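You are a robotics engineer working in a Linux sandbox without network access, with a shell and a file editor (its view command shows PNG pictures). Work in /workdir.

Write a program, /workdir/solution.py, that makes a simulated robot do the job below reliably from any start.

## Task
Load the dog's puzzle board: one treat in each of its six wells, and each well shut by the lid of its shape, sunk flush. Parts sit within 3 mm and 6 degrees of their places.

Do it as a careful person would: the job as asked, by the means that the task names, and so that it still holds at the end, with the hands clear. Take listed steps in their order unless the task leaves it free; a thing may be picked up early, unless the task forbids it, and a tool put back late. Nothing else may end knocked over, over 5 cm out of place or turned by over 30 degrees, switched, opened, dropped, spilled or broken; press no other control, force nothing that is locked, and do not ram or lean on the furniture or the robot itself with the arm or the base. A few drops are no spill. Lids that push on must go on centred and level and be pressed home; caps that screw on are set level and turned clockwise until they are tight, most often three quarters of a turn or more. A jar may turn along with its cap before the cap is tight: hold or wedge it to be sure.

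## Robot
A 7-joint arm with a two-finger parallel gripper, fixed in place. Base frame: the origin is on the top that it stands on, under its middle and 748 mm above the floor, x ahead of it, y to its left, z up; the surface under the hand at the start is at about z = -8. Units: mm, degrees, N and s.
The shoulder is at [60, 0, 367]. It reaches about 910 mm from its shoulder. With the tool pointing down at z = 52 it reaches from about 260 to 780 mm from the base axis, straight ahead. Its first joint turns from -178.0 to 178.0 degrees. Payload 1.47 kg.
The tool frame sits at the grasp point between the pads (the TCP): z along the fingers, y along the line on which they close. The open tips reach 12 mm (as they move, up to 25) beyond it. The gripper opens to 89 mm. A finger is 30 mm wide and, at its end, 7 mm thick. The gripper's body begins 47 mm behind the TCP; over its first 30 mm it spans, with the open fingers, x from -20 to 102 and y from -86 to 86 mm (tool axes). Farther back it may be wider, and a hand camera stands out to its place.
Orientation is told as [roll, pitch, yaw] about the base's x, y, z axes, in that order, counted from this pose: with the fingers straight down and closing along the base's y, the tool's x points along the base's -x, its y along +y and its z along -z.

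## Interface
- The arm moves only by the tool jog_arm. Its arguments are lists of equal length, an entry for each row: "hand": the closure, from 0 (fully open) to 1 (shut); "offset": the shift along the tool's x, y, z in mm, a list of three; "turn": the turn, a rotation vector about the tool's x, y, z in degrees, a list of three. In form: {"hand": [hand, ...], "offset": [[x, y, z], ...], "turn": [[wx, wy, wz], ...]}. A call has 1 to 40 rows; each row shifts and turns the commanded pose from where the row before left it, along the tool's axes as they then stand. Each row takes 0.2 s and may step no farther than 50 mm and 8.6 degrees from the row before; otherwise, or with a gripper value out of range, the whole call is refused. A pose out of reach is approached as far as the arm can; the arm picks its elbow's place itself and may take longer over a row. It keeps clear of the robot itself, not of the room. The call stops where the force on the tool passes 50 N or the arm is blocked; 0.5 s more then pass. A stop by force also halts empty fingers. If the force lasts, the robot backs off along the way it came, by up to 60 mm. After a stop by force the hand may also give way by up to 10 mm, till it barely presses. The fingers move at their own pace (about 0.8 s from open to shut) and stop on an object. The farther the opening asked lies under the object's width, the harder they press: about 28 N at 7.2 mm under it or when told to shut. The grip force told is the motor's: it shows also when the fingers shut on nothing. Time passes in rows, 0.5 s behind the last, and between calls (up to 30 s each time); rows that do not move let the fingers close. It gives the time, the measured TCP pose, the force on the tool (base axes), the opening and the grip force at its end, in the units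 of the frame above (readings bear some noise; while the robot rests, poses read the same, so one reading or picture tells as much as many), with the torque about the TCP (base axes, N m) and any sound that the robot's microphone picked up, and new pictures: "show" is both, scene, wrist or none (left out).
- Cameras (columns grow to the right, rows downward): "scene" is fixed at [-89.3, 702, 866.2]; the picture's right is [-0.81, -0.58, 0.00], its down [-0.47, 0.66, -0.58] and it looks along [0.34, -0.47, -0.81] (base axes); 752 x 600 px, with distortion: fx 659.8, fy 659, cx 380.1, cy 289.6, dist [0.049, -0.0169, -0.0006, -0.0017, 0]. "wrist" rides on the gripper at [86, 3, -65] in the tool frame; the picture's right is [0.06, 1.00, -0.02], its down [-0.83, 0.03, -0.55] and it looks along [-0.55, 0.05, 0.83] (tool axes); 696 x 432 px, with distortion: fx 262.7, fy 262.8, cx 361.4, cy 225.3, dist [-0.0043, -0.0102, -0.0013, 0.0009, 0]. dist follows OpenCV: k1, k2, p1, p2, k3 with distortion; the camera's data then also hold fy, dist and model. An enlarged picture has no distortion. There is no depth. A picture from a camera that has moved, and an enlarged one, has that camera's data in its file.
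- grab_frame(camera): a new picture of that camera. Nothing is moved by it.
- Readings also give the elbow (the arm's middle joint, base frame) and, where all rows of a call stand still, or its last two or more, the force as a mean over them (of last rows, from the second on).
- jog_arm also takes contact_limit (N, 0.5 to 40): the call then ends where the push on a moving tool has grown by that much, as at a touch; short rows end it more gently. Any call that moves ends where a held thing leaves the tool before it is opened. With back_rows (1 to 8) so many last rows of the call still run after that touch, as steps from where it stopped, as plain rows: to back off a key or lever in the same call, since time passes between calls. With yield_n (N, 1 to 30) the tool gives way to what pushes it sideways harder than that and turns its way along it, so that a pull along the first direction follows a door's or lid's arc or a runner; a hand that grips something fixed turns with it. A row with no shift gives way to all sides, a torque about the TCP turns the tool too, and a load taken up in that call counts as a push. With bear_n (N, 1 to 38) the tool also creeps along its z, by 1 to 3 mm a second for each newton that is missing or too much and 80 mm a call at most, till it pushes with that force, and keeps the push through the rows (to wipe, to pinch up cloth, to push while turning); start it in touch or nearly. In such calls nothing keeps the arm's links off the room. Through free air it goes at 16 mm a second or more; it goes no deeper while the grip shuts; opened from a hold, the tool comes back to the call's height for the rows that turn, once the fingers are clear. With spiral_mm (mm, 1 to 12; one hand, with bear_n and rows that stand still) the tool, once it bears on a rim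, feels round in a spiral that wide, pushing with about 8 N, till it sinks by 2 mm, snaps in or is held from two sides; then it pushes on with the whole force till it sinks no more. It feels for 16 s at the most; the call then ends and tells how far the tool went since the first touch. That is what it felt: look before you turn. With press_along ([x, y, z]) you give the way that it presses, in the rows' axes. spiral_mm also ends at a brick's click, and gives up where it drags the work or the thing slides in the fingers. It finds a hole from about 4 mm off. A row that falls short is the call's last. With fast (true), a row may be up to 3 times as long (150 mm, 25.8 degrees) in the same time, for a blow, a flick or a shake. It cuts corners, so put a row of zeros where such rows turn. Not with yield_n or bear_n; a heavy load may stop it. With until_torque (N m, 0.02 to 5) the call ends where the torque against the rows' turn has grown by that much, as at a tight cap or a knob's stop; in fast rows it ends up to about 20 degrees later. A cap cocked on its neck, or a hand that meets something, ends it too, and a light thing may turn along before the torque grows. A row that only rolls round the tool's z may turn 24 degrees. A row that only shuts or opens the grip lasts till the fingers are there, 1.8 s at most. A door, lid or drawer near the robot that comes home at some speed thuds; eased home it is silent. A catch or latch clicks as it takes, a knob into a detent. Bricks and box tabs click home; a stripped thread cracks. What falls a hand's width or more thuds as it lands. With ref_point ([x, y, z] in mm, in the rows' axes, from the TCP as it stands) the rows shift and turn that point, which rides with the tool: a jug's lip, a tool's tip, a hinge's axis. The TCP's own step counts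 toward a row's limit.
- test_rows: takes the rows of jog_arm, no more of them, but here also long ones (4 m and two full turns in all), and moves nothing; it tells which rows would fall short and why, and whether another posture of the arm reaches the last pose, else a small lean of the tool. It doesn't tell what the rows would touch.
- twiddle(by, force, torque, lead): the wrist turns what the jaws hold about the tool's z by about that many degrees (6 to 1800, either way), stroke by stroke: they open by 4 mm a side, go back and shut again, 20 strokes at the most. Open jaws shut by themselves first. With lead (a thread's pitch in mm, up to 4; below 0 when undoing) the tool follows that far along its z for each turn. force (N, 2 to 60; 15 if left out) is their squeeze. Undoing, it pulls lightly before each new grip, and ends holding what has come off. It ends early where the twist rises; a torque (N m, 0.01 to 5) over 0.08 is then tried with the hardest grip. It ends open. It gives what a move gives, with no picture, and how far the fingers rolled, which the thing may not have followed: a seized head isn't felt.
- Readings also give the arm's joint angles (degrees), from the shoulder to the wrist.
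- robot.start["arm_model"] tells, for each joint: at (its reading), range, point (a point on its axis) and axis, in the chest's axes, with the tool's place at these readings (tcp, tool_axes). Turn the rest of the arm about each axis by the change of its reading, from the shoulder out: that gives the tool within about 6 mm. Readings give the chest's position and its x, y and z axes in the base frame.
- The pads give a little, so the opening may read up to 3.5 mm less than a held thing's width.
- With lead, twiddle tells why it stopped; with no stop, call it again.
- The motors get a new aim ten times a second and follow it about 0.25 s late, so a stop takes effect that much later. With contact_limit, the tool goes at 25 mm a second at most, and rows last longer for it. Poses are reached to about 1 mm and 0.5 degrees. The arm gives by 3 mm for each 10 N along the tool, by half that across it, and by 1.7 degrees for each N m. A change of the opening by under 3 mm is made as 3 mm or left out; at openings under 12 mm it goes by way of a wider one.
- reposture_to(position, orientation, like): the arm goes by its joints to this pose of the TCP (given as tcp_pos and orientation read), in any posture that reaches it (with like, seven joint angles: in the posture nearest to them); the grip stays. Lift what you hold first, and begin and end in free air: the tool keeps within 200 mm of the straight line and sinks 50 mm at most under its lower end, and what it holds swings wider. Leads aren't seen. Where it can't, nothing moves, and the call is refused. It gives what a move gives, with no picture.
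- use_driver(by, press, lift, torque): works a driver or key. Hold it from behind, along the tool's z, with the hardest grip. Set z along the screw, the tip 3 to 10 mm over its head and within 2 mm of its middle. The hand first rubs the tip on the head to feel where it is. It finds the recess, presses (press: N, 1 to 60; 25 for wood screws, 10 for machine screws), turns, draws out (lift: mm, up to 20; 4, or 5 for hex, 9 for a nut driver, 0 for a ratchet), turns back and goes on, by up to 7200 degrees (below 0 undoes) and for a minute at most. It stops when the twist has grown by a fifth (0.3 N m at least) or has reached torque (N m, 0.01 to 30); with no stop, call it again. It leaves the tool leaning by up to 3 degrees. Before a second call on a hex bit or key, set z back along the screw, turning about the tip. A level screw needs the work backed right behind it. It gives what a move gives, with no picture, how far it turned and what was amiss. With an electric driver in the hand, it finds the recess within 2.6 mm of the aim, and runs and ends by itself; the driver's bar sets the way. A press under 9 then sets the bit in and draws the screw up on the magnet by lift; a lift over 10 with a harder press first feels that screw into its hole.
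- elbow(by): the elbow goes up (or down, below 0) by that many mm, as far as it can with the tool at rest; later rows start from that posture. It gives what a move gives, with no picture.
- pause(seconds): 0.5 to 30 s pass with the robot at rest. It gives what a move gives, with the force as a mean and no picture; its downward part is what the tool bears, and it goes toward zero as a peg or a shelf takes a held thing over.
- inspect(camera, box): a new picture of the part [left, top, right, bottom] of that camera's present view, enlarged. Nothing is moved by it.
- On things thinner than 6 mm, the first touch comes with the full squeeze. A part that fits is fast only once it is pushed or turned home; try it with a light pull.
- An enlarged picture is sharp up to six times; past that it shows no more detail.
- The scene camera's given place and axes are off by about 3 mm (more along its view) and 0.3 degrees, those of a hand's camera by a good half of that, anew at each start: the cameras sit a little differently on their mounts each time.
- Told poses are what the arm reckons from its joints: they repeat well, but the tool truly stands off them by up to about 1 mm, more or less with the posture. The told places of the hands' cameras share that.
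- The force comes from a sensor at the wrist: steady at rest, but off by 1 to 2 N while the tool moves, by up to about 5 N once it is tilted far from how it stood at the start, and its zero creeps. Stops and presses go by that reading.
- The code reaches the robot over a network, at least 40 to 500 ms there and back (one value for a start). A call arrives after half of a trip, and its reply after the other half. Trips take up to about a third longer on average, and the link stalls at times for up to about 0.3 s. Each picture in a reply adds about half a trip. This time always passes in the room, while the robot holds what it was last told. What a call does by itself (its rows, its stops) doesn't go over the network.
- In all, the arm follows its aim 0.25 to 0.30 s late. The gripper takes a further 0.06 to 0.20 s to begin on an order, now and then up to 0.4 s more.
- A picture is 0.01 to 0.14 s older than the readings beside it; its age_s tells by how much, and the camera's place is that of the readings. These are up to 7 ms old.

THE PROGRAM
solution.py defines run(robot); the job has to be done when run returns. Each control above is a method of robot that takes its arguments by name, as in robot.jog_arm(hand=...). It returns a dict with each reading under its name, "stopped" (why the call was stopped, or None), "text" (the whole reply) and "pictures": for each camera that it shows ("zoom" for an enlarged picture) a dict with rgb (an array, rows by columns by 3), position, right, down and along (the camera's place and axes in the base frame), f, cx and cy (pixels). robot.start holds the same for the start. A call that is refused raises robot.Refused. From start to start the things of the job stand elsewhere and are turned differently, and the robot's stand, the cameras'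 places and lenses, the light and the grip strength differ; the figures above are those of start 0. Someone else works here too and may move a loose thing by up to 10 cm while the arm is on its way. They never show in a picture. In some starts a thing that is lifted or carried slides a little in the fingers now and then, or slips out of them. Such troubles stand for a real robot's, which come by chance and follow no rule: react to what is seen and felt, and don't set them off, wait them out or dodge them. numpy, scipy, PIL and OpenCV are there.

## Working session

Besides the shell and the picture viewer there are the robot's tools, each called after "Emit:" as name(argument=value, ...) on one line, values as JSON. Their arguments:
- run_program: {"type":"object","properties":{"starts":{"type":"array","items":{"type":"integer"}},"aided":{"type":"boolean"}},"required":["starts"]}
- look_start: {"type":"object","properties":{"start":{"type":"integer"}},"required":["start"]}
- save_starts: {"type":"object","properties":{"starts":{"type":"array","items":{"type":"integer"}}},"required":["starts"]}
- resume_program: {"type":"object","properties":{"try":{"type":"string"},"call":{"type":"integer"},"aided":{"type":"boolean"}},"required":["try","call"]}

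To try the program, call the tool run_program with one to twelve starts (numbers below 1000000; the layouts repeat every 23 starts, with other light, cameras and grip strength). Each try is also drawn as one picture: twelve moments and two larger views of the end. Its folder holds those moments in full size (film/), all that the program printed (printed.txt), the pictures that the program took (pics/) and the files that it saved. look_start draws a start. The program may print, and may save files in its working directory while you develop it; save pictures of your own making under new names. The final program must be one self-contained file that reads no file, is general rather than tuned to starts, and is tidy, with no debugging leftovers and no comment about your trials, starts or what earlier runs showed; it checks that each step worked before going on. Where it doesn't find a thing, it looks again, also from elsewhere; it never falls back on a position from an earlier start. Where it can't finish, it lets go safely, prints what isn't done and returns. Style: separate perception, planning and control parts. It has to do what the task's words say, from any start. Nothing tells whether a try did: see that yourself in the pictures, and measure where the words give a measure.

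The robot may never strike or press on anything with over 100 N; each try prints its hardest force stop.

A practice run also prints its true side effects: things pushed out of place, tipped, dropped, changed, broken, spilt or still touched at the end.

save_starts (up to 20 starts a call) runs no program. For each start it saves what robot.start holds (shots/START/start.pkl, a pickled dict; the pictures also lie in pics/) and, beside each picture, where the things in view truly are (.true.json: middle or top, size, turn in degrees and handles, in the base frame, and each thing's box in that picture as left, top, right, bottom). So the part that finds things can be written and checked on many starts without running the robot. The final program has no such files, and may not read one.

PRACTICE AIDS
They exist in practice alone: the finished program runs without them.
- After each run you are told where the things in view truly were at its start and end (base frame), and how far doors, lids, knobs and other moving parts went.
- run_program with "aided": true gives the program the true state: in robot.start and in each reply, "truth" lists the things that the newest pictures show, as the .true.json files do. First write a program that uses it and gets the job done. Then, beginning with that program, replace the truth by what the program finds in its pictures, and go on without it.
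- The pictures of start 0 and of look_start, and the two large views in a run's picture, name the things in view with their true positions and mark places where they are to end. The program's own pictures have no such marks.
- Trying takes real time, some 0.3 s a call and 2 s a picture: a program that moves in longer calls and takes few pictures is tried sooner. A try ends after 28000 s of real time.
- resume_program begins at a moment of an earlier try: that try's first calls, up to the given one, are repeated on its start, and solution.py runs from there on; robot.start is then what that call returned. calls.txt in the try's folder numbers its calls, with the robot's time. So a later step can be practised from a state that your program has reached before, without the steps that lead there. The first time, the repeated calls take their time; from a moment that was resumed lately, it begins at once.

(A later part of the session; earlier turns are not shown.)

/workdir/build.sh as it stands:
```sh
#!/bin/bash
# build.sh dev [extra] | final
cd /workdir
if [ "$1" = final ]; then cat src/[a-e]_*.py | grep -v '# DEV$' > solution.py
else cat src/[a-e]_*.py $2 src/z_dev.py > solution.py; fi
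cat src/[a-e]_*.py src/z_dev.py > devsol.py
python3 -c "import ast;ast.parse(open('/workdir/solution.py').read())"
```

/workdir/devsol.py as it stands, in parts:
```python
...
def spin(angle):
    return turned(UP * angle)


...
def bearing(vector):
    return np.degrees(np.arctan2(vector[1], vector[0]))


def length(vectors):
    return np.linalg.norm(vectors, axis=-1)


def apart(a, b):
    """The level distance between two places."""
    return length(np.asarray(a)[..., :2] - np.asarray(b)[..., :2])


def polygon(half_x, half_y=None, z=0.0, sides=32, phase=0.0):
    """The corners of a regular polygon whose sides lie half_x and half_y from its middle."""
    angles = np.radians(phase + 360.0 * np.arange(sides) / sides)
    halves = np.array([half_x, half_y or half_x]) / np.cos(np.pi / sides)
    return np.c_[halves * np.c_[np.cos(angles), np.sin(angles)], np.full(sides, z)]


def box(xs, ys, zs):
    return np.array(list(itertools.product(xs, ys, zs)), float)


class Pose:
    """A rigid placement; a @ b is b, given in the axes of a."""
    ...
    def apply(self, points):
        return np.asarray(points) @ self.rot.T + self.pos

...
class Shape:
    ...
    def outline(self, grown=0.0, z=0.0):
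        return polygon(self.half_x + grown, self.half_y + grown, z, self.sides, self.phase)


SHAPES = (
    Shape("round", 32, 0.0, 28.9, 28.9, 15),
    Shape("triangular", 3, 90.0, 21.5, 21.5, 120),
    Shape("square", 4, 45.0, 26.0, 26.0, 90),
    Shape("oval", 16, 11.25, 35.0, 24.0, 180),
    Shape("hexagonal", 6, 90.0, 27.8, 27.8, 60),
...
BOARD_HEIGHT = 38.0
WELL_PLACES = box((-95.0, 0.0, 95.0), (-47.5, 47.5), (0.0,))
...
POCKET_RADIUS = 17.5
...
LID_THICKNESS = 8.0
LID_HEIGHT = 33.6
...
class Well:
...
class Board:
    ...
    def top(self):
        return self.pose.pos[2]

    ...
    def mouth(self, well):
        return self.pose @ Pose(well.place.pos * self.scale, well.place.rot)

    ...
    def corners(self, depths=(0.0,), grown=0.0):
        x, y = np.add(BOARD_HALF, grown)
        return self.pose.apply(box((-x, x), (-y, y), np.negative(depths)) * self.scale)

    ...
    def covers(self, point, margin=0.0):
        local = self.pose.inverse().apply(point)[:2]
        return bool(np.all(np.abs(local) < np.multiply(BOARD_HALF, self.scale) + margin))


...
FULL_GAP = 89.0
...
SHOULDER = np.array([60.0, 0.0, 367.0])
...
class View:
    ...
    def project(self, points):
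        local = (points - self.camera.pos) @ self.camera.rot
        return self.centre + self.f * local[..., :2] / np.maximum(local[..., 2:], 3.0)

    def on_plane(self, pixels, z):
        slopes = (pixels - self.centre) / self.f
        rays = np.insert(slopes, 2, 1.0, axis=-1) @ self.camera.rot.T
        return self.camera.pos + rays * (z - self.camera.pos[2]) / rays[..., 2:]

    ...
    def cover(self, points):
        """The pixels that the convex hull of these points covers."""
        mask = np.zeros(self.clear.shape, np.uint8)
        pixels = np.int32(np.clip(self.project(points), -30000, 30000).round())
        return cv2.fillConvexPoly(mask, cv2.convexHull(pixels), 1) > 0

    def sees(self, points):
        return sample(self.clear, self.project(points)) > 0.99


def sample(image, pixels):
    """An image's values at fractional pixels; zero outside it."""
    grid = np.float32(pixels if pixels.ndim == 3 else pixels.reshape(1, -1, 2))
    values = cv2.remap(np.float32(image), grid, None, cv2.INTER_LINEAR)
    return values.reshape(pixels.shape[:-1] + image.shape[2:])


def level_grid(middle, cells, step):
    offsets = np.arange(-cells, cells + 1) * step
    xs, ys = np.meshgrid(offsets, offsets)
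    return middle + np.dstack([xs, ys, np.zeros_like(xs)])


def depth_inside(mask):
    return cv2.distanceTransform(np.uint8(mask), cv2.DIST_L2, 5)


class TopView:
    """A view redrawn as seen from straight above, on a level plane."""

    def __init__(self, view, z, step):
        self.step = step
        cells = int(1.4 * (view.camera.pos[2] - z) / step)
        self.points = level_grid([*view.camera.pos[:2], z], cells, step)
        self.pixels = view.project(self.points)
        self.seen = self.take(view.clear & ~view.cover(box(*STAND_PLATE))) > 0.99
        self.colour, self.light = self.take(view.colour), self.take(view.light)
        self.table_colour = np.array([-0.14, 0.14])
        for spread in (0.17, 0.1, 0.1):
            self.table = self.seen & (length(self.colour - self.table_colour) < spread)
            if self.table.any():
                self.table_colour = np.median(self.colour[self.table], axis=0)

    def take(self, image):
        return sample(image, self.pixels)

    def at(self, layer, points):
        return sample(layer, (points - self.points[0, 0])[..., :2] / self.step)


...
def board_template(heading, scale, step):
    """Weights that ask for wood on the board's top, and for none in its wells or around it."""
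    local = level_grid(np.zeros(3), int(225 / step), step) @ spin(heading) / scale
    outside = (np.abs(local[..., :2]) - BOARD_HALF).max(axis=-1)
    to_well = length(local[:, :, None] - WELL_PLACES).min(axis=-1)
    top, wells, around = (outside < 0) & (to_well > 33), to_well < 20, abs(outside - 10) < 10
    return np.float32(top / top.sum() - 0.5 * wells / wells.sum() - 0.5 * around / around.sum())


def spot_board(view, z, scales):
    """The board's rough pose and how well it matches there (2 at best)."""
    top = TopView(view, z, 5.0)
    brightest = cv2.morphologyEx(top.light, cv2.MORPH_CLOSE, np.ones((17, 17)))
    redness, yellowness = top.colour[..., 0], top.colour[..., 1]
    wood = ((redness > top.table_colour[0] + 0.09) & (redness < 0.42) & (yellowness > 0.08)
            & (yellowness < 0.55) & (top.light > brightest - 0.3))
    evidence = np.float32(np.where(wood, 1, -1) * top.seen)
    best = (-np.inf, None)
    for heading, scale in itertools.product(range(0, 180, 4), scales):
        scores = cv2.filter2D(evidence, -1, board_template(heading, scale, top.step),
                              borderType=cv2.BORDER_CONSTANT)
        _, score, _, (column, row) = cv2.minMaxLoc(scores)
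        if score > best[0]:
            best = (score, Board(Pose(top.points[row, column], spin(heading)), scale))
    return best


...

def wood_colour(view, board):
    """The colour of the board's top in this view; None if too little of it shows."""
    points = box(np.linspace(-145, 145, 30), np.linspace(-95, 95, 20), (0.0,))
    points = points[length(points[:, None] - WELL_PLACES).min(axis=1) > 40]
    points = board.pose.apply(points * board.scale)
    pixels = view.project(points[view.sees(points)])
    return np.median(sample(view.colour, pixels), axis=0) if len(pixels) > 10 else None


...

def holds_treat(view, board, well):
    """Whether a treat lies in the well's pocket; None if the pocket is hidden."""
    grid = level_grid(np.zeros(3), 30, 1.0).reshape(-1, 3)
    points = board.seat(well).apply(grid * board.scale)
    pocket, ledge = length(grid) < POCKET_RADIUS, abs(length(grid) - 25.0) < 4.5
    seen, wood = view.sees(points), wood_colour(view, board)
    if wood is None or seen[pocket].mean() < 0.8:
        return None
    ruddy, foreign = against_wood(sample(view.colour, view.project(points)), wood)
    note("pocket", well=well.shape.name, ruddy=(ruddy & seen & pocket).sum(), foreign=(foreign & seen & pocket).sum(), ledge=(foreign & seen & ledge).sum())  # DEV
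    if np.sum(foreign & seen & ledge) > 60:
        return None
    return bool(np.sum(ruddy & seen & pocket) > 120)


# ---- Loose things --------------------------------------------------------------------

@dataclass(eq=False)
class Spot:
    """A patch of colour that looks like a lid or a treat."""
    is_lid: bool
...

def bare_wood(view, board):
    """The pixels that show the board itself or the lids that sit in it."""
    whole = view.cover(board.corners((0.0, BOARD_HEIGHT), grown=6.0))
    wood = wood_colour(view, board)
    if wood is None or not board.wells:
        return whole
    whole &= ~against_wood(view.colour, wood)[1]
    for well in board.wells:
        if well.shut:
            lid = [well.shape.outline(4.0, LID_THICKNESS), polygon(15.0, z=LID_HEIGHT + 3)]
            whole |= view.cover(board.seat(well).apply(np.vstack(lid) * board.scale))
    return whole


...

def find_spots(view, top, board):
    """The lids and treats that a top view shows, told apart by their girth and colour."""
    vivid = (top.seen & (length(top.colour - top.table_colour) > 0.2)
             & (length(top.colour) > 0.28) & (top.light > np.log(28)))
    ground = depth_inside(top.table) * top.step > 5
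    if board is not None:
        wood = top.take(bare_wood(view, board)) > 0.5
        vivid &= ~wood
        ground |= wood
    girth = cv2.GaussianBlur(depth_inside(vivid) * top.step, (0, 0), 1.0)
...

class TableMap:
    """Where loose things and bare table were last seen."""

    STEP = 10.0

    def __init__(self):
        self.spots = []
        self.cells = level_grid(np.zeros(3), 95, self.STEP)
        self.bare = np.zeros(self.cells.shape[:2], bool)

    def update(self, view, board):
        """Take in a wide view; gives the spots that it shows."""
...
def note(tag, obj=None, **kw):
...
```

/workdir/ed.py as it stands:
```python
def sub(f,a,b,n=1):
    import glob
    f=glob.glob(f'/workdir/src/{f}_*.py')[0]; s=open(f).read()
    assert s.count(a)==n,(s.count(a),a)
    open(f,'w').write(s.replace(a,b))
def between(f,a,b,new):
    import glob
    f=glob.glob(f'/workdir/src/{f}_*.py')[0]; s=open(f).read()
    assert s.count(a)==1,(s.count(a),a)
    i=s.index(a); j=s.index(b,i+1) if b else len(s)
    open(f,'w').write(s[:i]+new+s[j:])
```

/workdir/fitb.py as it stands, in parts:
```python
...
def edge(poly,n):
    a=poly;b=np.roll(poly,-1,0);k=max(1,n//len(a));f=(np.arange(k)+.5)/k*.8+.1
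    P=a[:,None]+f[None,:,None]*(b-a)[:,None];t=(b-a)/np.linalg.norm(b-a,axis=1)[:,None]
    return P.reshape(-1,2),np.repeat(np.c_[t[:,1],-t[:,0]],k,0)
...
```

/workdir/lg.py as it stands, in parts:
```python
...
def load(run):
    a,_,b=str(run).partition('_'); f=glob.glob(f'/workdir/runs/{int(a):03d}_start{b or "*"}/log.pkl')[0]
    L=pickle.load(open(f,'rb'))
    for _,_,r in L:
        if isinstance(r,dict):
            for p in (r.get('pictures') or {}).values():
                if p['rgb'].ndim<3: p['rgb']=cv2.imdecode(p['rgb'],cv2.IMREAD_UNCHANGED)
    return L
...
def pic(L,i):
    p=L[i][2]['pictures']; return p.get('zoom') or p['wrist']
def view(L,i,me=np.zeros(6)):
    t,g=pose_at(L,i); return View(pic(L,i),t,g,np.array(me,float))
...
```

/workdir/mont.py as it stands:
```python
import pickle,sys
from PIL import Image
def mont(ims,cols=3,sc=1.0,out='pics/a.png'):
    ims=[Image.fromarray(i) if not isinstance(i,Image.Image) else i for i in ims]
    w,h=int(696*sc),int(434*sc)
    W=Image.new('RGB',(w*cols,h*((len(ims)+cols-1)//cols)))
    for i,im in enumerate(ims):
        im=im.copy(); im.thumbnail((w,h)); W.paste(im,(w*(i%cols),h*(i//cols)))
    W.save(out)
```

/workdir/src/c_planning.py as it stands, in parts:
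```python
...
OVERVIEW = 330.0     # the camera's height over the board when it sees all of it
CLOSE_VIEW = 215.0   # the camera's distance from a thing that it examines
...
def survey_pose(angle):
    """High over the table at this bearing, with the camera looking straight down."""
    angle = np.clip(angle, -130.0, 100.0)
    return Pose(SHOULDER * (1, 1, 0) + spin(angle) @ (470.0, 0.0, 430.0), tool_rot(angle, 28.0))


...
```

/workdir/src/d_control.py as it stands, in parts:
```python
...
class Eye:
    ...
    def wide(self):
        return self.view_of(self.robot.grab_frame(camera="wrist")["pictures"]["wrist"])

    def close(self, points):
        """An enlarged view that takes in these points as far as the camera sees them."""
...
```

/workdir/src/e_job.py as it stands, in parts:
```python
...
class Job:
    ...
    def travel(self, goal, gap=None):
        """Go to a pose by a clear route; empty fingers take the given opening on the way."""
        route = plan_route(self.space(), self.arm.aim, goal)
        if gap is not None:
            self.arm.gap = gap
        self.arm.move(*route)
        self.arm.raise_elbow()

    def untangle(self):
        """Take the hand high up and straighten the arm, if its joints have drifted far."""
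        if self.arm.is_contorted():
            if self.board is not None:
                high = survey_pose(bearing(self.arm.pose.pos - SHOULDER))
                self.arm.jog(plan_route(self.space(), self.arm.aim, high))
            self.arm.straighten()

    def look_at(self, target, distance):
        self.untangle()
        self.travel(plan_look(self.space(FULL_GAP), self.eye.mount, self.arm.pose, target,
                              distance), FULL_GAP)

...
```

View /workdir/pics/a.png

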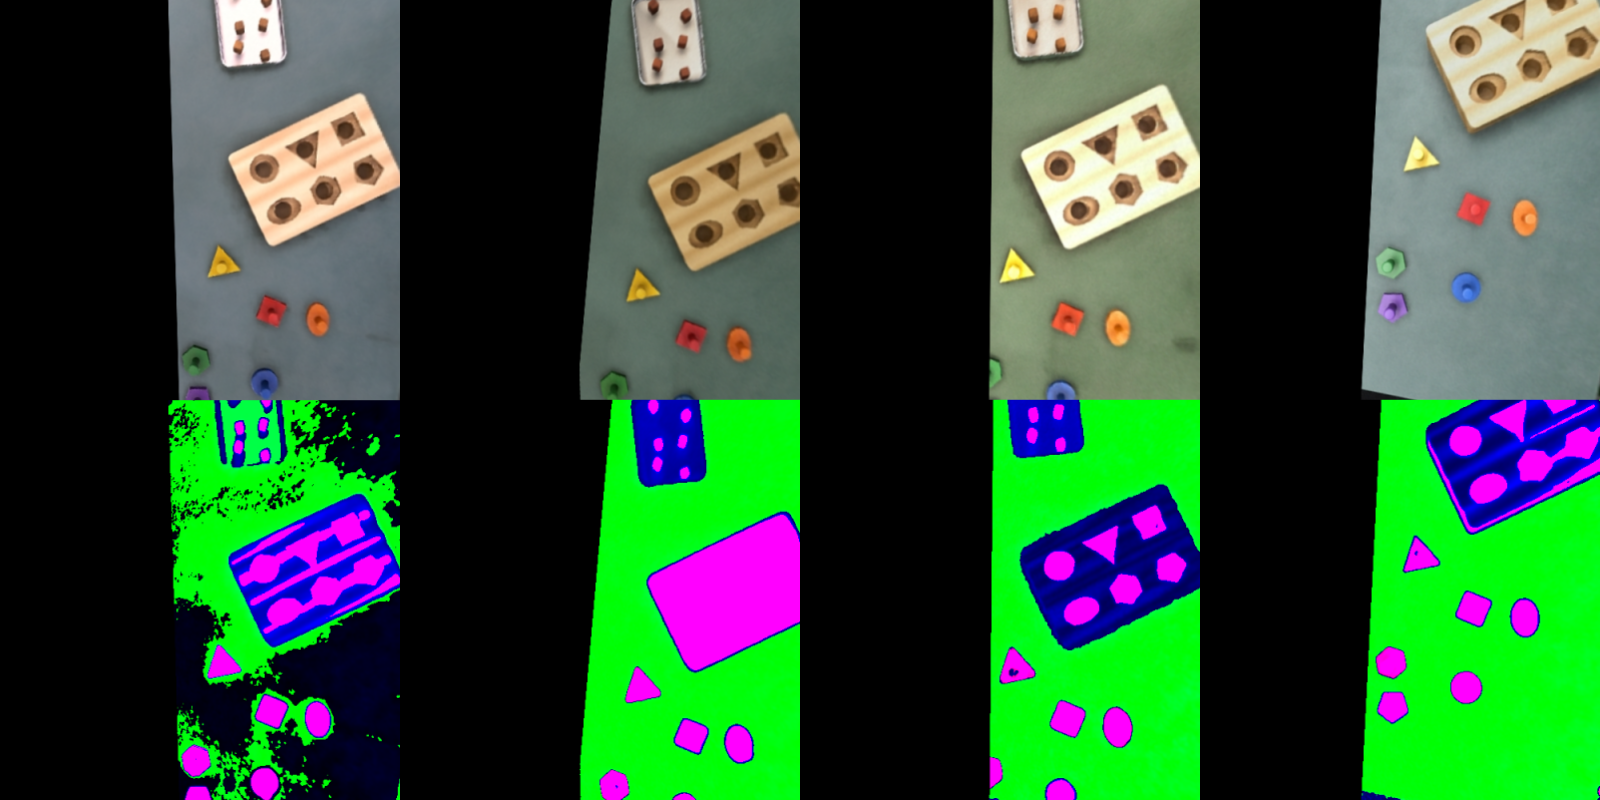

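```bash
cd /workdir && cat > e5.py <<'E'


def run(robot):
    job = Job(robot); T = robot.start["truth"]
    b = [t for t in T if "board" in t["name"]][0]
    job.untangle()
    mid = bearing(job.arm.pose.pos - SHOULDER)
    job.travel(survey_pose(mid), FULL_GAP); job.eye.wide()
    job.board = Board(Pose([*b["centre"][:2], b["foot_top_z"][1]], spin(b["yaw"])), b["size"][0] / 310)
    job.look_at(job.board.pose.pos, OVERVIEW); job.eye.wide(); job.eye.close(job.board.corners(grown=20.0))
    for name in ("dog treat", "triangular", "hexagonal"):
        c = [t for t in T if t["name"].startswith(name)]
        if c:
            p = np.array(c[0]["centre"]); job.look_at(p, CLOSE_VIEW); job.eye.wide(); job.eye.close(p + polygon(36.0 if "treat" in name else 62.0))
E
./build.sh dev e5.py
```

```text
(no output)
```

Emit:
run_program(starts=[534,258,120,465,212,948], aided=true)

```text
start 534: the program ran to its end; ended at 22 s after 16 calls; force stops 0; side effects: none; picture: runs/013_start534/film.png
truly, at the start (base frame, mm): dog puzzle board middle [506.0, -159.0, 10.0], turned -26.0 degrees; dog treat middle [356.0, -411.0, 4.0], turned 111.0 degrees; round lid middle [412.0, 278.0, 8.0], turned -97.0 degrees; dog treat middle [358.0, -450.0, 4.0], turned 165.0 degrees; triangular lid middle [317.0, 39.0, 8.0], turned 48.0 degrees; dog treat middle [348.0, -526.0, 4.0], turned -38.0 degrees; square lid middle [426.0, 130.0, 8.0], turned 23.0 degrees; dog treat middle [410.0, -394.0, 4.0], turned 72.0 degrees; oval lid middle [522.0, 147.0, 8.0], turned 87.0 degrees; dog treat middle [406.0, -456.0, 4.0], turned -78.0 degrees; hexagonal lid middle [270.0, 232.0, 8.0], turned 169.0 degrees; dog treat middle [413.0, -507.0, 4.0], turned -125.0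 degrees; pentagonal lid middle [275.0, 312.0, 8.0], turned -144.0 degrees
truly, at the end (base frame, mm): dog puzzle board middle [506.0, -159.0, 10.0], turned -26.0 degrees; dog treat middle [356.0, -411.0, 4.0], turned 111.0 degrees; round lid middle [412.0, 278.0, 8.0], turned -97.0 degrees; dog treat middle [358.0, -450.0, 4.0], turned 165.0 degrees; triangular lid middle [317.0, 39.0, 8.0], turned 48.0 degrees; dog treat middle [348.0, -526.0, 4.0], turned -38.0 degrees; square lid middle [426.0, 130.0, 8.0], turned 23.0 degrees; dog treat middle [410.0, -394.0, 4.0], turned 72.0 degrees; oval lid middle [522.0, 147.0, 8.0], turned 87.0 degrees; dog treat middle [406.0, -456.0, 4.0], turned -78.0 degrees; hexagonal lid middle [270.0, 232.0, 8.0], turned 169.0 degrees; dog treat middle [413.0, -507.0, 4.0], turned -125.0 degrees; pentagonal lid middle [275.0, 312.0, 8.0], turned -144.0 degrees
cpu 1s

start 258: the program ran to its end; ended at 22 s after 14 calls; force stops 0; side effects: none; picture: runs/013_start258/film.png
truly, at the start (base frame, mm): dog puzzle board middle [506.0, -159.0, 10.0], turned -26.0 degrees; dog treat middle [356.0, -411.0, 4.0], turned 111.0 degrees; round lid middle [412.0, 278.0, 8.0], turned -97.0 degrees; dog treat middle [358.0, -450.0, 4.0], turned 165.0 degrees; triangular lid middle [317.0, 39.0, 8.0], turned 48.0 degrees; dog treat middle [348.0, -526.0, 4.0], turned -38.0 degrees; square lid middle [426.0, 130.0, 8.0], turned 23.0 degrees; dog treat middle [410.0, -394.0, 4.0], turned 72.0 degrees; oval lid middle [522.0, 147.0, 8.0], turned 87.0 degrees; dog treat middle [406.0, -456.0, 4.0], turned -78.0 degrees; hexagonal lid middle [270.0, 232.0, 8.0], turned 169.0 degrees; dog treat middle [413.0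, -507.0, 4.0], turned -125.0 degrees; pentagonal lid middle [275.0, 312.0, 8.0], turned -144.0 degrees
truly, at the end (base frame, mm): dog puzzle board middle [506.0, -159.0, 10.0], turned -26.0 degrees; dog treat middle [356.0, -411.0, 4.0], turned 111.0 degrees; round lid middle [412.0, 278.0, 8.0], turned -97.0 degrees; dog treat middle [358.0, -450.0, 4.0], turned 165.0 degrees; triangular lid middle [317.0, 39.0, 8.0], turned 48.0 degrees; dog treat middle [348.0, -526.0, 4.0], turned -38.0 degrees; square lid middle [426.0, 130.0, 8.0], turned 23.0 degrees; dog treat middle [410.0, -394.0, 4.0], turned 72.0 degrees; oval lid middle [522.0, 147.0, 8.0], turned 87.0 degrees; dog treat middle [406.0, -456.0, 4.0], turned -78.0 degrees; hexagonal lid middle [270.0, 232.0, 8.0], turned 169.0 degrees; dog treat middle [413.0, -507.0, 4.0], turned -125.0 degrees; pentagonal lid middle [275.0, 312.0, 8.0], turned -144.0 degrees
cpu 1s

start 120: the program ran to its end; ended at 20 s after 14 calls; force stops 0; side effects: none; picture: runs/013_start120/film.png
truly, at the start (base frame, mm): dog puzzle board middle [506.0, -159.0, 10.0], turned -26.0 degrees; dog treat middle [356.0, -411.0, 4.0], turned 111.0 degrees; round lid middle [412.0, 278.0, 8.0], turned -97.0 degrees; dog treat middle [358.0, -450.0, 4.0], turned 165.0 degrees; triangular lid middle [317.0, 39.0, 8.0], turned 48.0 degrees; dog treat middle [348.0, -526.0, 4.0], turned -38.0 degrees; square lid middle [426.0, 130.0, 8.0], turned 23.0 degrees; dog treat middle [410.0, -394.0, 4.0], turned 72.0 degrees; oval lid middle [522.0, 147.0, 8.0], turned 87.0 degrees; dog treat middle [406.0, -456.0, 4.0], turned -78.0 degrees; hexagonal lid middle [270.0, 232.0, 8.0], turned 169.0 degrees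; dog treat middle [413.0, -507.0, 4.0], turned -125.0 degrees; pentagonal lid middle [275.0, 312.0, 8.0], turned -144.0 degrees
truly, at the end (base frame, mm): dog puzzle board middle [506.0, -159.0, 10.0], turned -26.0 degrees; dog treat middle [356.0, -411.0, 4.0], turned 111.0 degrees; round lid middle [412.0, 278.0, 8.0], turned -97.0 degrees; dog treat middle [358.0, -450.0, 4.0], turned 165.0 degrees; triangular lid middle [317.0, 39.0, 8.0], turned 48.0 degrees; dog treat middle [348.0, -526.0, 4.0], turned -38.0 degrees; square lid middle [426.0, 130.0, 8.0], turned 23.0 degrees; dog treat middle [410.0, -394.0, 4.0], turned 72.0 degrees; oval lid middle [522.0, 147.0, 8.0], turned 87.0 degrees; dog treat middle [406.0, -456.0, 4.0], turned -78.0 degrees; hexagonal lid middle [270.0, 232.0, 8.0], turned 169.0 degrees; dog treat middle [413.0, -507.0, 4.0], turned -125.0 degrees; pentagonal lid middle [275.0, 312.0, 8.0], turned -144.0 degrees
cpu 1s

start 465: the program ran to its end; ended at 20 s after 15 calls; force stops 0; side effects: none; picture: runs/013_start465/film.png
truly, at the start (base frame, mm): dog puzzle board middle [506.0, -159.0, 10.0], turned -26.0 degrees; dog treat middle [356.0, -411.0, 4.0], turned 111.0 degrees; round lid middle [412.0, 278.0, 8.0], turned -97.0 degrees; dog treat middle [358.0, -450.0, 4.0], turned 165.0 degrees; triangular lid middle [317.0, 39.0, 8.0], turned 48.0 degrees; dog treat middle [348.0, -526.0, 4.0], turned -38.0 degrees; square lid middle [426.0, 130.0, 8.0], turned 23.0 degrees; dog treat middle [410.0, -394.0, 4.0], turned 72.0 degrees; oval lid middle [522.0, 147.0, 8.0], turned 87.0 degrees; dog treat middle [406.0, -456.0, 4.0], turned -78.0 degrees; hexagonal lid middle [270.0, 232.0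, 8.0], turned 169.0 degrees; dog treat middle [413.0, -507.0, 4.0], turned -125.0 degrees; pentagonal lid middle [275.0, 312.0, 8.0], turned -144.0 degrees
truly, at the end (base frame, mm): dog puzzle board middle [506.0, -159.0, 10.0], turned -26.0 degrees; dog treat middle [356.0, -411.0, 4.0], turned 111.0 degrees; round lid middle [412.0, 278.0, 8.0], turned -97.0 degrees; dog treat middle [358.0, -450.0, 4.0], turned 165.0 degrees; triangular lid middle [317.0, 39.0, 8.0], turned 48.0 degrees; dog treat middle [348.0, -526.0, 4.0], turned -38.0 degrees; square lid middle [426.0, 130.0, 8.0], turned 23.0 degrees; dog treat middle [410.0, -394.0, 4.0], turned 72.0 degrees; oval lid middle [522.0, 147.0, 8.0], turned 87.0 degrees; dog treat middle [406.0, -456.0, 4.0], turned -78.0 degrees; hexagonal lid middle [270.0, 232.0, 8.0], turned 169.0 degrees; dog treat middle [413.0, -507.0, 4.0], turned -125.0 degrees; pentagonal lid middle [275.0, 312.0, 8.0], turned -144.0 degrees
cpu 1s

start 212: the program ran to its end; ended at 22 s after 15 calls; force stops 0; side effects: none; picture: runs/013_start212/film.png
truly, at the start (base frame, mm): dog puzzle board middle [506.0, -159.0, 10.0], turned -26.0 degrees; dog treat middle [356.0, -411.0, 4.0], turned 111.0 degrees; round lid middle [412.0, 278.0, 8.0], turned -97.0 degrees; dog treat middle [358.0, -450.0, 4.0], turned 165.0 degrees; triangular lid middle [317.0, 39.0, 8.0], turned 48.0 degrees; dog treat middle [348.0, -526.0, 4.0], turned -38.0 degrees; square lid middle [426.0, 130.0, 8.0], turned 23.0 degrees; dog treat middle [410.0, -394.0, 4.0], turned 72.0 degrees; oval lid middle [522.0, 147.0, 8.0], turned 87.0 degrees; dog treat middle [406.0, -456.0, 4.0], turned -78.0 degrees; hexagonal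 lid middle [270.0, 232.0, 8.0], turned 169.0 degrees; dog treat middle [413.0, -507.0, 4.0], turned -125.0 degrees; pentagonal lid middle [275.0, 312.0, 8.0], turned -144.0 degrees
truly, at the end (base frame, mm): dog puzzle board middle [506.0, -159.0, 10.0], turned -26.0 degrees; dog treat middle [356.0, -411.0, 4.0], turned 111.0 degrees; round lid middle [412.0, 278.0, 8.0], turned -97.0 degrees; dog treat middle [358.0, -450.0, 4.0], turned 165.0 degrees; triangular lid middle [317.0, 39.0, 8.0], turned 48.0 degrees; dog treat middle [348.0, -526.0, 4.0], turned -38.0 degrees; square lid middle [426.0, 130.0, 8.0], turned 23.0 degrees; dog treat middle [410.0, -394.0, 4.0], turned 72.0 degrees; oval lid middle [522.0, 147.0, 8.0], turned 87.0 degrees; dog treat middle [406.0, -456.0, 4.0], turned -78.0 degrees; hexagonal lid middle [270.0, 232.0, 8.0], turned 169.0 degrees; dog treat middle [413.0, -507.0, 4.0], turned -125.0 degrees; pentagonal lid middle [275.0, 312.0, 8.0], turned -144.0 degrees
cpu 1s

start 948: the program ran to its end; ended at 22 s after 16 calls; force stops 0; side effects: none; picture: runs/013_start948/film.png
truly, at the start (base frame, mm): dog puzzle board middle [506.0, -159.0, 10.0], turned -26.0 degrees; dog treat middle [356.0, -411.0, 4.0], turned 111.0 degrees; round lid middle [412.0, 278.0, 8.0], turned -97.0 degrees; dog treat middle [358.0, -450.0, 4.0], turned 165.0 degrees; triangular lid middle [317.0, 39.0, 8.0], turned 48.0 degrees; dog treat middle [348.0, -526.0, 4.0], turned -38.0 degrees; square lid middle [426.0, 130.0, 8.0], turned 23.0 degrees; dog treat middle [410.0, -394.0, 4.0], turned 72.0 degrees; oval lid middle [522.0, 147.0, 8.0], turned 87.0 degrees; dog treat middle [406.0, -456.0, 4.0],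 turned -78.0 degrees; hexagonal lid middle [270.0, 232.0, 8.0], turned 169.0 degrees; dog treat middle [413.0, -507.0, 4.0], turned -125.0 degrees; pentagonal lid middle [275.0, 312.0, 8.0], turned -144.0 degrees
truly, at the end (base frame, mm): dog puzzle board middle [506.0, -159.0, 10.0], turned -26.0 degrees; dog treat middle [356.0, -411.0, 4.0], turned 111.0 degrees; round lid middle [412.0, 278.0, 8.0], turned -97.0 degrees; dog treat middle [358.0, -450.0, 4.0], turned 165.0 degrees; triangular lid middle [317.0, 39.0, 8.0], turned 48.0 degrees; dog treat middle [348.0, -526.0, 4.0], turned -38.0 degrees; square lid middle [426.0, 130.0, 8.0], turned 23.0 degrees; dog treat middle [410.0, -394.0, 4.0], turned 72.0 degrees; oval lid middle [522.0, 147.0, 8.0], turned 87.0 degrees; dog treat middle [406.0, -456.0, 4.0], turned -78.0 degrees; hexagonal lid middle [270.0, 232.0, 8.0], turned 169.0 degrees; dog treat middle [413.0, -507.0, 4.0], turned -125.0 degrees; pentagonal lid middle [275.0, 312.0, 8.0], turned -144.0 degrees
cpu 1s
```

```bash
cd /workdir && python3 - <<'E'
from lg import *
rows=[]
for s in (534,258,120,465,212,948):
    L=load(f'10_{s}'); ids=[i for i in range(1,len(L)) if isinstance(L[i][2],dict) and L[i][2].get('pictures')]
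    ids=[ids[j] for j in (0,1,3,4,6)]
    rows.append(np.hstack([cv2.resize(pic(L,i)['rgb'],(348,216),interpolation=cv2.INTER_AREA) for i in ids]))
cv2.imwrite('pics/a.png',np.vstack(rows)[...,::-1])
E
```

```text
Traceback (most recent call last):
  File "<stdin>", line 4, in <module>
  File "/workdir/lg.py", line 6, in load
    a,_,b=str(run).partition('_'); f=glob.glob(f'/workdir/runs/{int(a):03d}_start{b or "*"}/log.pkl')[0]
                                     ~~~~~~~~~~~~~~~~~~~~~~~~~~~~~~~~~~~~~~~~~~~~~~~~~~~~~~~~~~~~~~~~^^^
IndexError: list index out of range
```

View /workdir/pics/a.png

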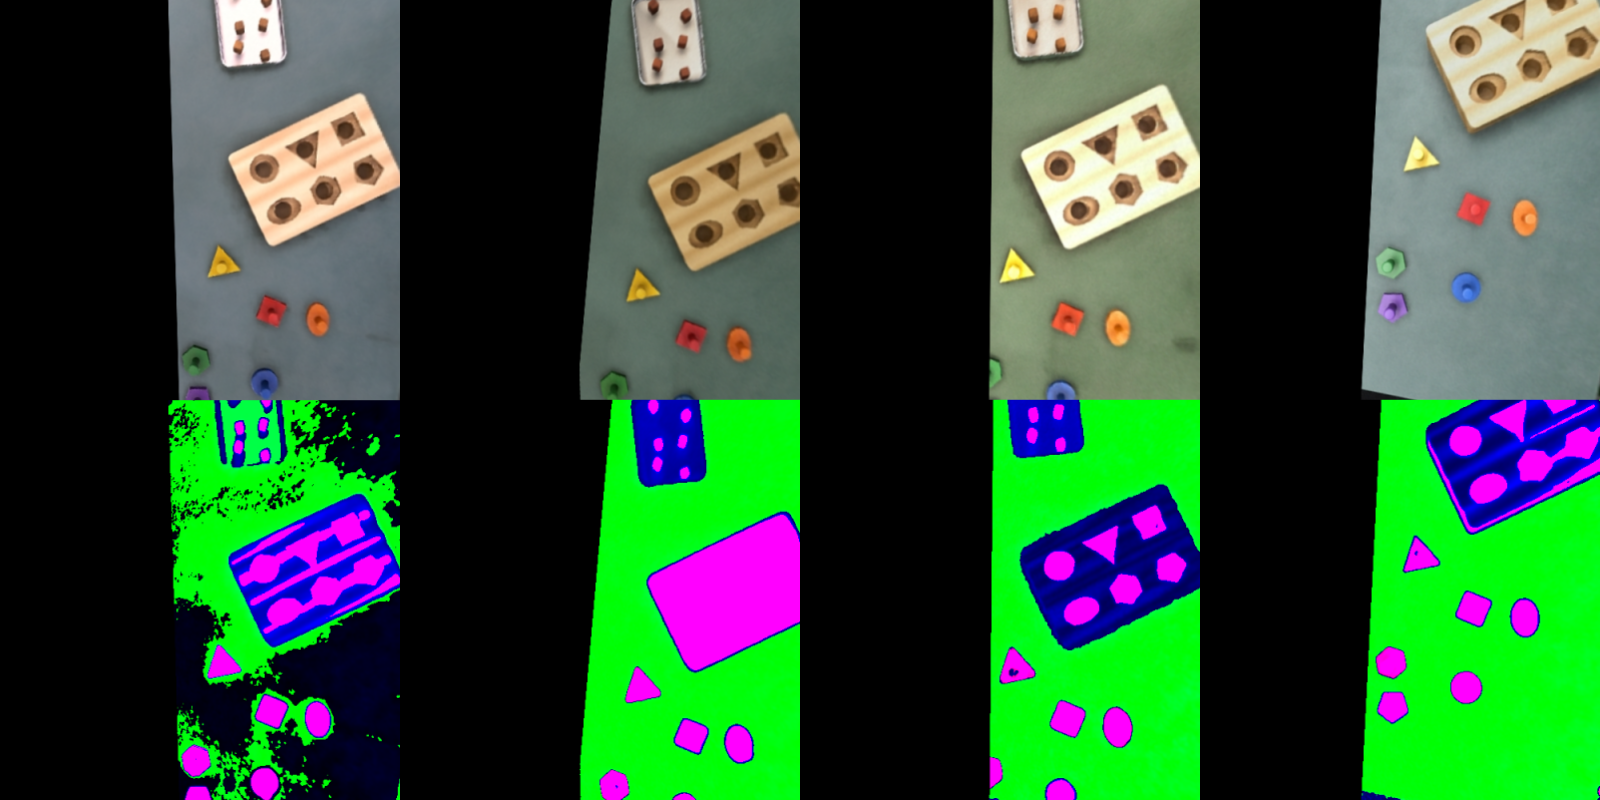

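```bash
cd /workdir && python3 - <<'E'
from lg import *
rows=[]
for s in (534,258,120,465,212,948):
    L=load(f'13_{s}'); ids=[i for i in range(1,len(L)) if isinstance(L[i][2],dict) and L[i][2].get('pictures')]
    ids=[ids[j] for j in (0,1,3,4,6)]
    rows.append(np.hstack([cv2.resize(pic(L,i)['rgb'],(348,216),interpolation=cv2.INTER_AREA) for i in ids]))
cv2.imwrite('pics/a.png',np.vstack(rows)[...,::-1])
E
```

```text
(no output)
```

View /workdir/pics/a.png

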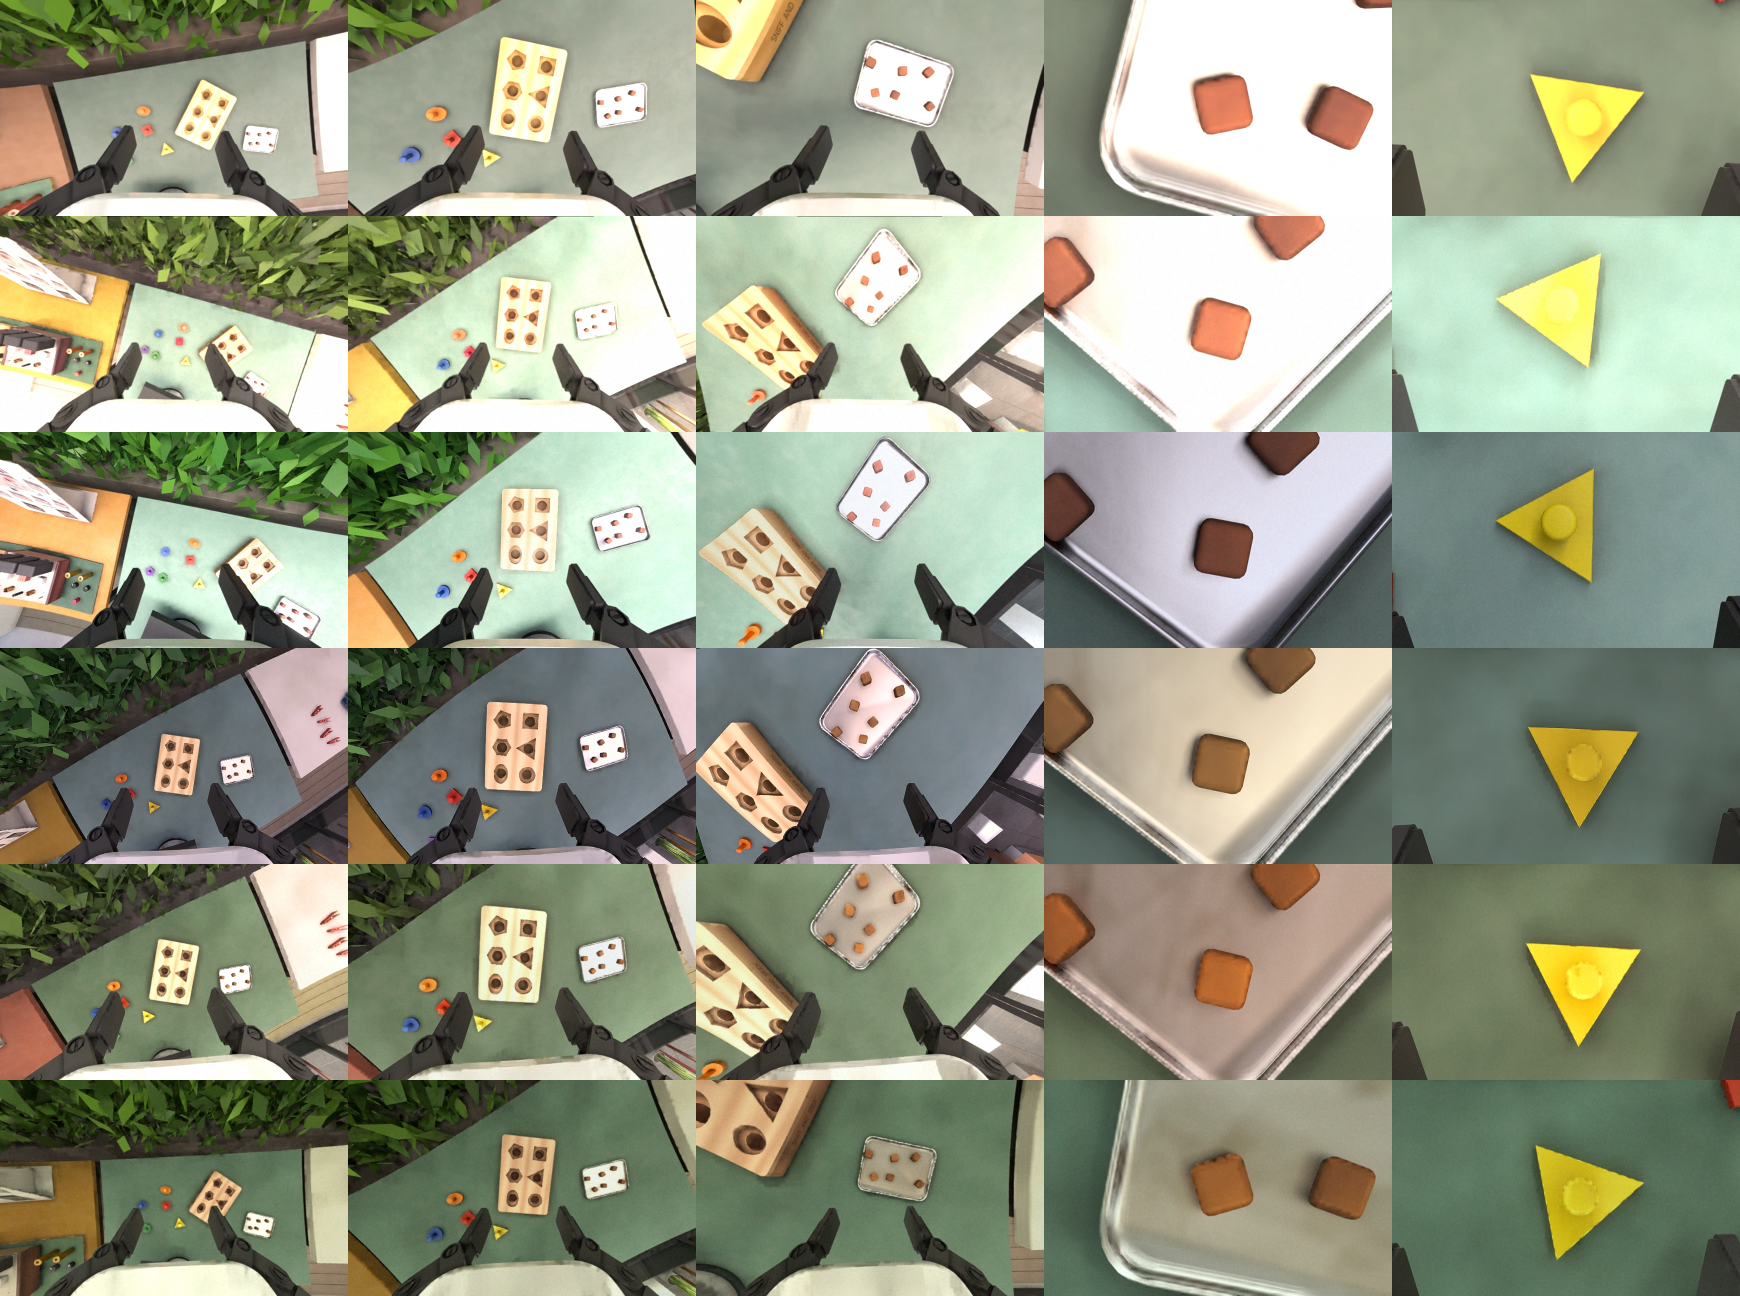

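```bash
cd /workdir && cat > bench.py <<'E'
"""Spots and board on all logged wide views."""
from lg import *
import json,os,sys
from multiprocessing import Pool
cv2.setNumThreads(1)
def cases(key):
    if isinstance(key,int):
        d=pickle.load(open(f'shots/{key}/start.pkl','rb'))
        T=list({(t['name'],tuple(t['centre'])):t for c in('scene','wrist') for t in json.load(open(f'shots/{key}/pics/000_{c}.true.json'))['things']}.values())
        yield f's{key}',view([('start',{},d)],0),T,T
    else:
        L=load(key)
        for i,(n,kw,r) in enumerate(L):
            if n=='grab_frame' and r.get('truth'): yield f'{key}:{i}',view(L,i),r['truth'],r['truth']+L[0][2]['truth']
def true_board(T,T0):
    b=[t for t in T0 if 'board' in t['name']][0]
    B=Board(Pose([*b['centre'][:2],b['foot_top_z'][1]],spin(b['yaw'])),b['size'][0]/310,[Well(SHAPES[0],Pose(p)) for p in WELL_PLACES])
    for w in B.wells:
        for t in T:
            if 'lid' in t['name'] and apart(t['centre'],B.mouth(w).pos)<15:
                w.lid=1; w.shape=next(s for s in SHAPES if t['name'].startswith(s.name)); w.place=Pose(w.place.pos,spin(t['yaw']-b['yaw']))
    return B
def work(key):
    out=[]; n=0
    for name,v,T,T0 in cases(key):
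        B=true_board(T,T0); z=12+B.foot; h=v.camera.pos[2]-z; top=TopView(v,z,h/250)
        m=TableMap(); m.on_board='onboard' in sys.argv; f=m.update(v,B)
        P=[t for t in T if 'board' not in t['name'] and 'tray' not in t['name']]
        hit=lambda sp,t:apart(sp.pos,t['centre'])<24 and sp.is_lid==('lid' in t['name'])
        want=[t for t in P if not B.covers(t['centre']) and apart(t['centre'],v.camera.pos)<1.0*h and top.at(top.seen,np.array(t['centre'])+polygon(40. if 'lid' in t['name'] else 18.)).min()>.5]
        n+=len(want)
        miss=[t['name'][:5] for t in want if not any(hit(sp,t) for sp in f)]
        false=[('L' if sp.is_lid else 'T')+('B' if B.covers(sp.pos) else '')+str(np.int32(sp.pos[:2])) for sp in f if not any(hit(sp,t) for t in P)]
        sc=None
        if 'board' in sys.argv and h>300 and apart(B.pose.pos,v.camera.pos)<.9*h and v.sees(B.corners()).all():
            sc,bb=spot_board(v,33.,(0.93,1.,1.07)); sc=(round(sc,2),int(apart(bb.pose.pos,B.pose.pos)))
            if sc[0]>1.5 and sc[1]<15: sc=None
        elif 'board' in sys.argv and h>300:
            sc,bb=spot_board(v,33.,(0.93,1.,1.07)); sc=('partial',round(sc,2),int(apart(bb.pose.pos,B.pose.pos)))
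            if sc[1]<.7 or sc[2]<25: sc=None
        if miss or false or sc: out.append(f"{name} h={h:.0f} "+(f'miss {miss} ' if miss else '')+(f'false {false} ' if false else '')+(f'board {sc}' if sc else ''))
    return out,n
if __name__=='__main__':
    keys=sorted(map(int,os.listdir('shots')))+[f"{int(d[:3])}_{d[9:]}" for d in sorted(os.listdir('runs')) if int(d[:3])>=7 and d not in('009_start5','009_start11','007_start1','007_start2') and os.path.exists(f'runs/{d}/log.pkl')]
    N=0
    for out,n in Pool(2).map(work,keys):
        N+=n
        for o in out: print(o[:200])
    print('things',N)
E
python3 - <<'E'
from ed import *
sub('b','''        self.table_colour = np.array([-0.14, 0.14])
        for spread in (0.17, 0.1, 0.1):
            self.table = self.seen & (length(self.colour - self.table_colour) < spread)
            if self.table.any():
                self.table_colour = np.median(self.colour[self.table], axis=0)
''','''        self.table_colour = commonest_green(self.colour[self.seen])
        self.table = self.seen & (length(self.colour - self.table_colour) < 0.12)
''')
sub('b','''class TopView:
''','''def commonest_green(colours):
    """The most frequent of those colours that the dull green table can have."""
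    counts, *edges = np.histogram2d(*colours.T, bins=40, range=((-0.45, -0.01), (-0.25, 0.45)))
    peak = np.unravel_index(ndimage.gaussian_filter(counts, 1.5).argmax(), counts.shape)
    return np.array([edge[index:index + 2].mean() for edge, index in zip(edges, peak)])


class TopView:
''')
sub('b',"return np.float32(top / top.sum() - 0.5 * wells / wells.sum() - 0.5 * around / around.sum())","return np.float32(top / top.sum() - 0.6 * wells / wells.sum() - 0.4 * around / around.sum())")
between('b','    wood = ((redness > top.table_colour[0]','    evidence =','''    wood = ((redness > max(top.table_colour[0], -0.1) + 0.03) & (redness < 0.45)
            & (yellowness > -0.02) & (yellowness < 0.55) & (top.light > brightest - 0.25))
''')
between('b','def wood_colour','# ---- Loose things','''def holds_treat(view, board, well):
    """Whether the well's pocket shows a block with dark gaps beside it; None if unsure."""
    seat = board.seat(well)
    if not view.sees(seat.apply(polygon(POCKET_RADIUS))).all():
        return None
    middles = level_grid(np.zeros(3), 9, 1.0).reshape(-1, 3)
    across_side = box((6.0, 10.5), range(-4, 5, 2), (0.0,)).reshape(2, -1, 3)
    squares = np.array([[across_side @ spin(heading + side) for side in range(0, 360, 90)]
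                        for heading in range(0, 90, 15)])
    points = middles[:, None, None, None, None] + squares
    looks = cv2.GaussianBlur(view.light, (0, 0), 1.0) + 2 * view.colour[..., 0]
    pixels = view.project(seat.apply(points.reshape(len(middles), -1, 3) * board.scale))
    inside, outside = np.moveaxis(sample(looks, pixels).reshape(points.shape[:-1]), 3, 0)
    steps = (inside - outside) * (length(points[:, :, :, 1]) < POCKET_RADIUS - 1.0)
    contrast = np.median(steps.mean(axis=3), axis=2).max()
    note("pocket", well=well.shape.name, contrast=contrast)  # DEV
    return None if 0.36 < contrast < 0.48 else bool(contrast > 0.4)


''')
between('b','def bare_wood','class TableMap','''def board_pixels(view, board, searched):
    """The pixels of the board and the lids in it; if it is searched, not those of strays on it."""
    whole = view.cover(board.corners((0.0, BOARD_HEIGHT), grown=6.0))
    if searched:
        pockets = [board.seat(well).apply(polygon(POCKET_RADIUS + 3.0)) for well in board.wells]
        mouths = [board.mouth(well).apply(well.shape.outline(2.5) * board.scale)
                  for well in board.wells]
        rest = view.clear.copy()
        for outlines, spread in ((pockets, 0.45), (mouths, 0.15), ([board.corners()], 0.17)):
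            zone = rest & np.any([view.cover(outline) for outline in outlines], axis=0)
            woody = zone & (length(view.colour - (0.2, 0.25)) < 0.35)
            if woody.any():
                wood = np.median(view.colour[woody], axis=0)
                whole[zone] = length(view.colour[zone] - wood) < spread
            rest &= ~zone
    for well in board.wells:
        if well.shut:
            lid = [well.shape.outline(4.0, LID_THICKNESS), polygon(15.0, z=LID_HEIGHT + 3)]
            whole |= view.cover(board.seat(well).apply(np.vstack(lid) * board.scale))
    return whole


def in_pocket(view, pixel, board):
    return any(apart(view.on_plane(pixel, seat.pos[2]), seat.pos) < 0.8 * POCKET_RADIUS
               for seat in map(board.seat, board.wells))


def blobs(top, mask, least, most):
    """The cells at the middles of a mask's blobs of a radius in this range, the widest first."""
    girth = cv2.GaussianBlur(depth_inside(mask) * top.step, (0, 0), 1.0)
    window = np.ones((2 * int(9 / top.step) + 1,) * 2)
    peaks = np.argwhere((girth > least) & (girth < most) & (girth == cv2.dilate(girth, window)))
    return sorted(map(tuple, peaks), key=lambda cell: -girth[cell])


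def find_spots(view, top, board, searched):
    """The lids (broad and vivid) and treats (small and brown) that a top view shows."""
    ground = depth_inside(top.table) * top.step > 5
    open_to_view = top.seen & (top.light > np.log(28))
    if board is not None:
        wood = top.take(board_pixels(view, board, searched)) > 0.5
        open_to_view &= ~wood
        ground |= wood
    vivid = (open_to_view & (length(top.colour - top.table_colour) > 0.17)
             & (length(top.colour) > 0.24))
    vivid |= ndimage.binary_fill_holes(vivid) & (top.light > np.log(180))
    disc = cv2.getStructuringElement(cv2.MORPH_ELLIPSE, (2 * int(18 / top.step) + 1,) * 2)
    redness = np.ascontiguousarray(top.colour[..., 0])
    excess = cv2.morphologyEx(redness, cv2.MORPH_TOPHAT, disc)
    ruddy = open_to_view & (redness > 0.1) & (excess > 0.05 + 0.3 * cv2.dilate(excess, disc))
    unseen_or_ground = np.float32(ground | ~top.seen)
    surroundings = np.array([polygon(radius) for radius in range(40, 200, 12)])
    spots = []
    for is_lid, cells in ((True, blobs(top, vivid, 15.5, 40)), (False, blobs(top, ruddy, 5, 15))):
        for cell in cells:
            pos = top.points[cell]
            red, yellow = np.median(top.at(top.colour, pos + polygon(4.0)), axis=0)
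            likely = is_lid or (0.17 < red < 0.95 and -0.08 < yellow < 0.6)
            beside = top.at(unseen_or_ground, pos + surroundings[:6 if is_lid else None])
            if searched and board.covers(view.on_plane(top.pixels[cell], board.top)):
                pos = view.on_plane(top.pixels[cell], board.top + 10.0)
                likely &= is_lid or not in_pocket(view, top.pixels[cell], board)
            taken = any(apart(pos, spot.pos) < (44 if spot.is_lid else 15) for spot in spots)
            if likely and not taken and beside.max(axis=0).mean() > 0.82:
                spots.append(Spot(is_lid, pos))
    return spots


''')
sub('b','''        self.spots = []
        self.cells''','''        self.spots = []
        self.on_board = False  # whether something may have fallen onto the board
        self.cells''')
sub('b','find_spots(view, top, board)\n','find_spots(view, top, board, self.on_board)\n')
E
./build.sh dev; time timeout 560 python3 bench.py board
```

```text
s5 h=312 board ('partial', 1.12, 72)
s11 h=396 false ['L[700 166]'] 
s34 h=320 board ('partial', 0.97, 88)
s74 h=397 miss ['hexag'] 
s120 h=305 false ['T[338 529]'] 
s235 h=326 board ('partial', 0.89, 73)
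7_3:2 h=526 board ('partial', 0.87, 100)
7_3:4 h=525 miss ['dog t'] 
7_3:8 h=525 false ['L[-14 251]'] 
7_3:153 h=215 false ['T[ 86 345]'] 
7_3:214 h=215 false ['T[701 570]'] 
8_2:7 h=528 miss ['hexag'] 
8_7:2 h=519 false ['L[ 40 251]'] 
9_10:125 h=360 false ['L[ -39 -403]'] 
9_4:5 h=527 miss ['penta'] 
13_120:2 h=524 miss ['trian'] false ['T[104 558]', 'T[133 564]', 'T[ 48 550]'] board ('partial', 1.13, 54)
13_258:2 h=523 false ['T[ 74 559]', 'T[ 99 563]', 'T[126 567]'] board ('partial', 1.02, 85)
13_534:3 h=528 board (0.57, 398)
13_534:5 h=353 false ['T[764   0]', 'T[768 -22]'] board (0.31, 407)
things 948
real	1m41.413s
user	2m14.333s
sys	0m1.730s
```

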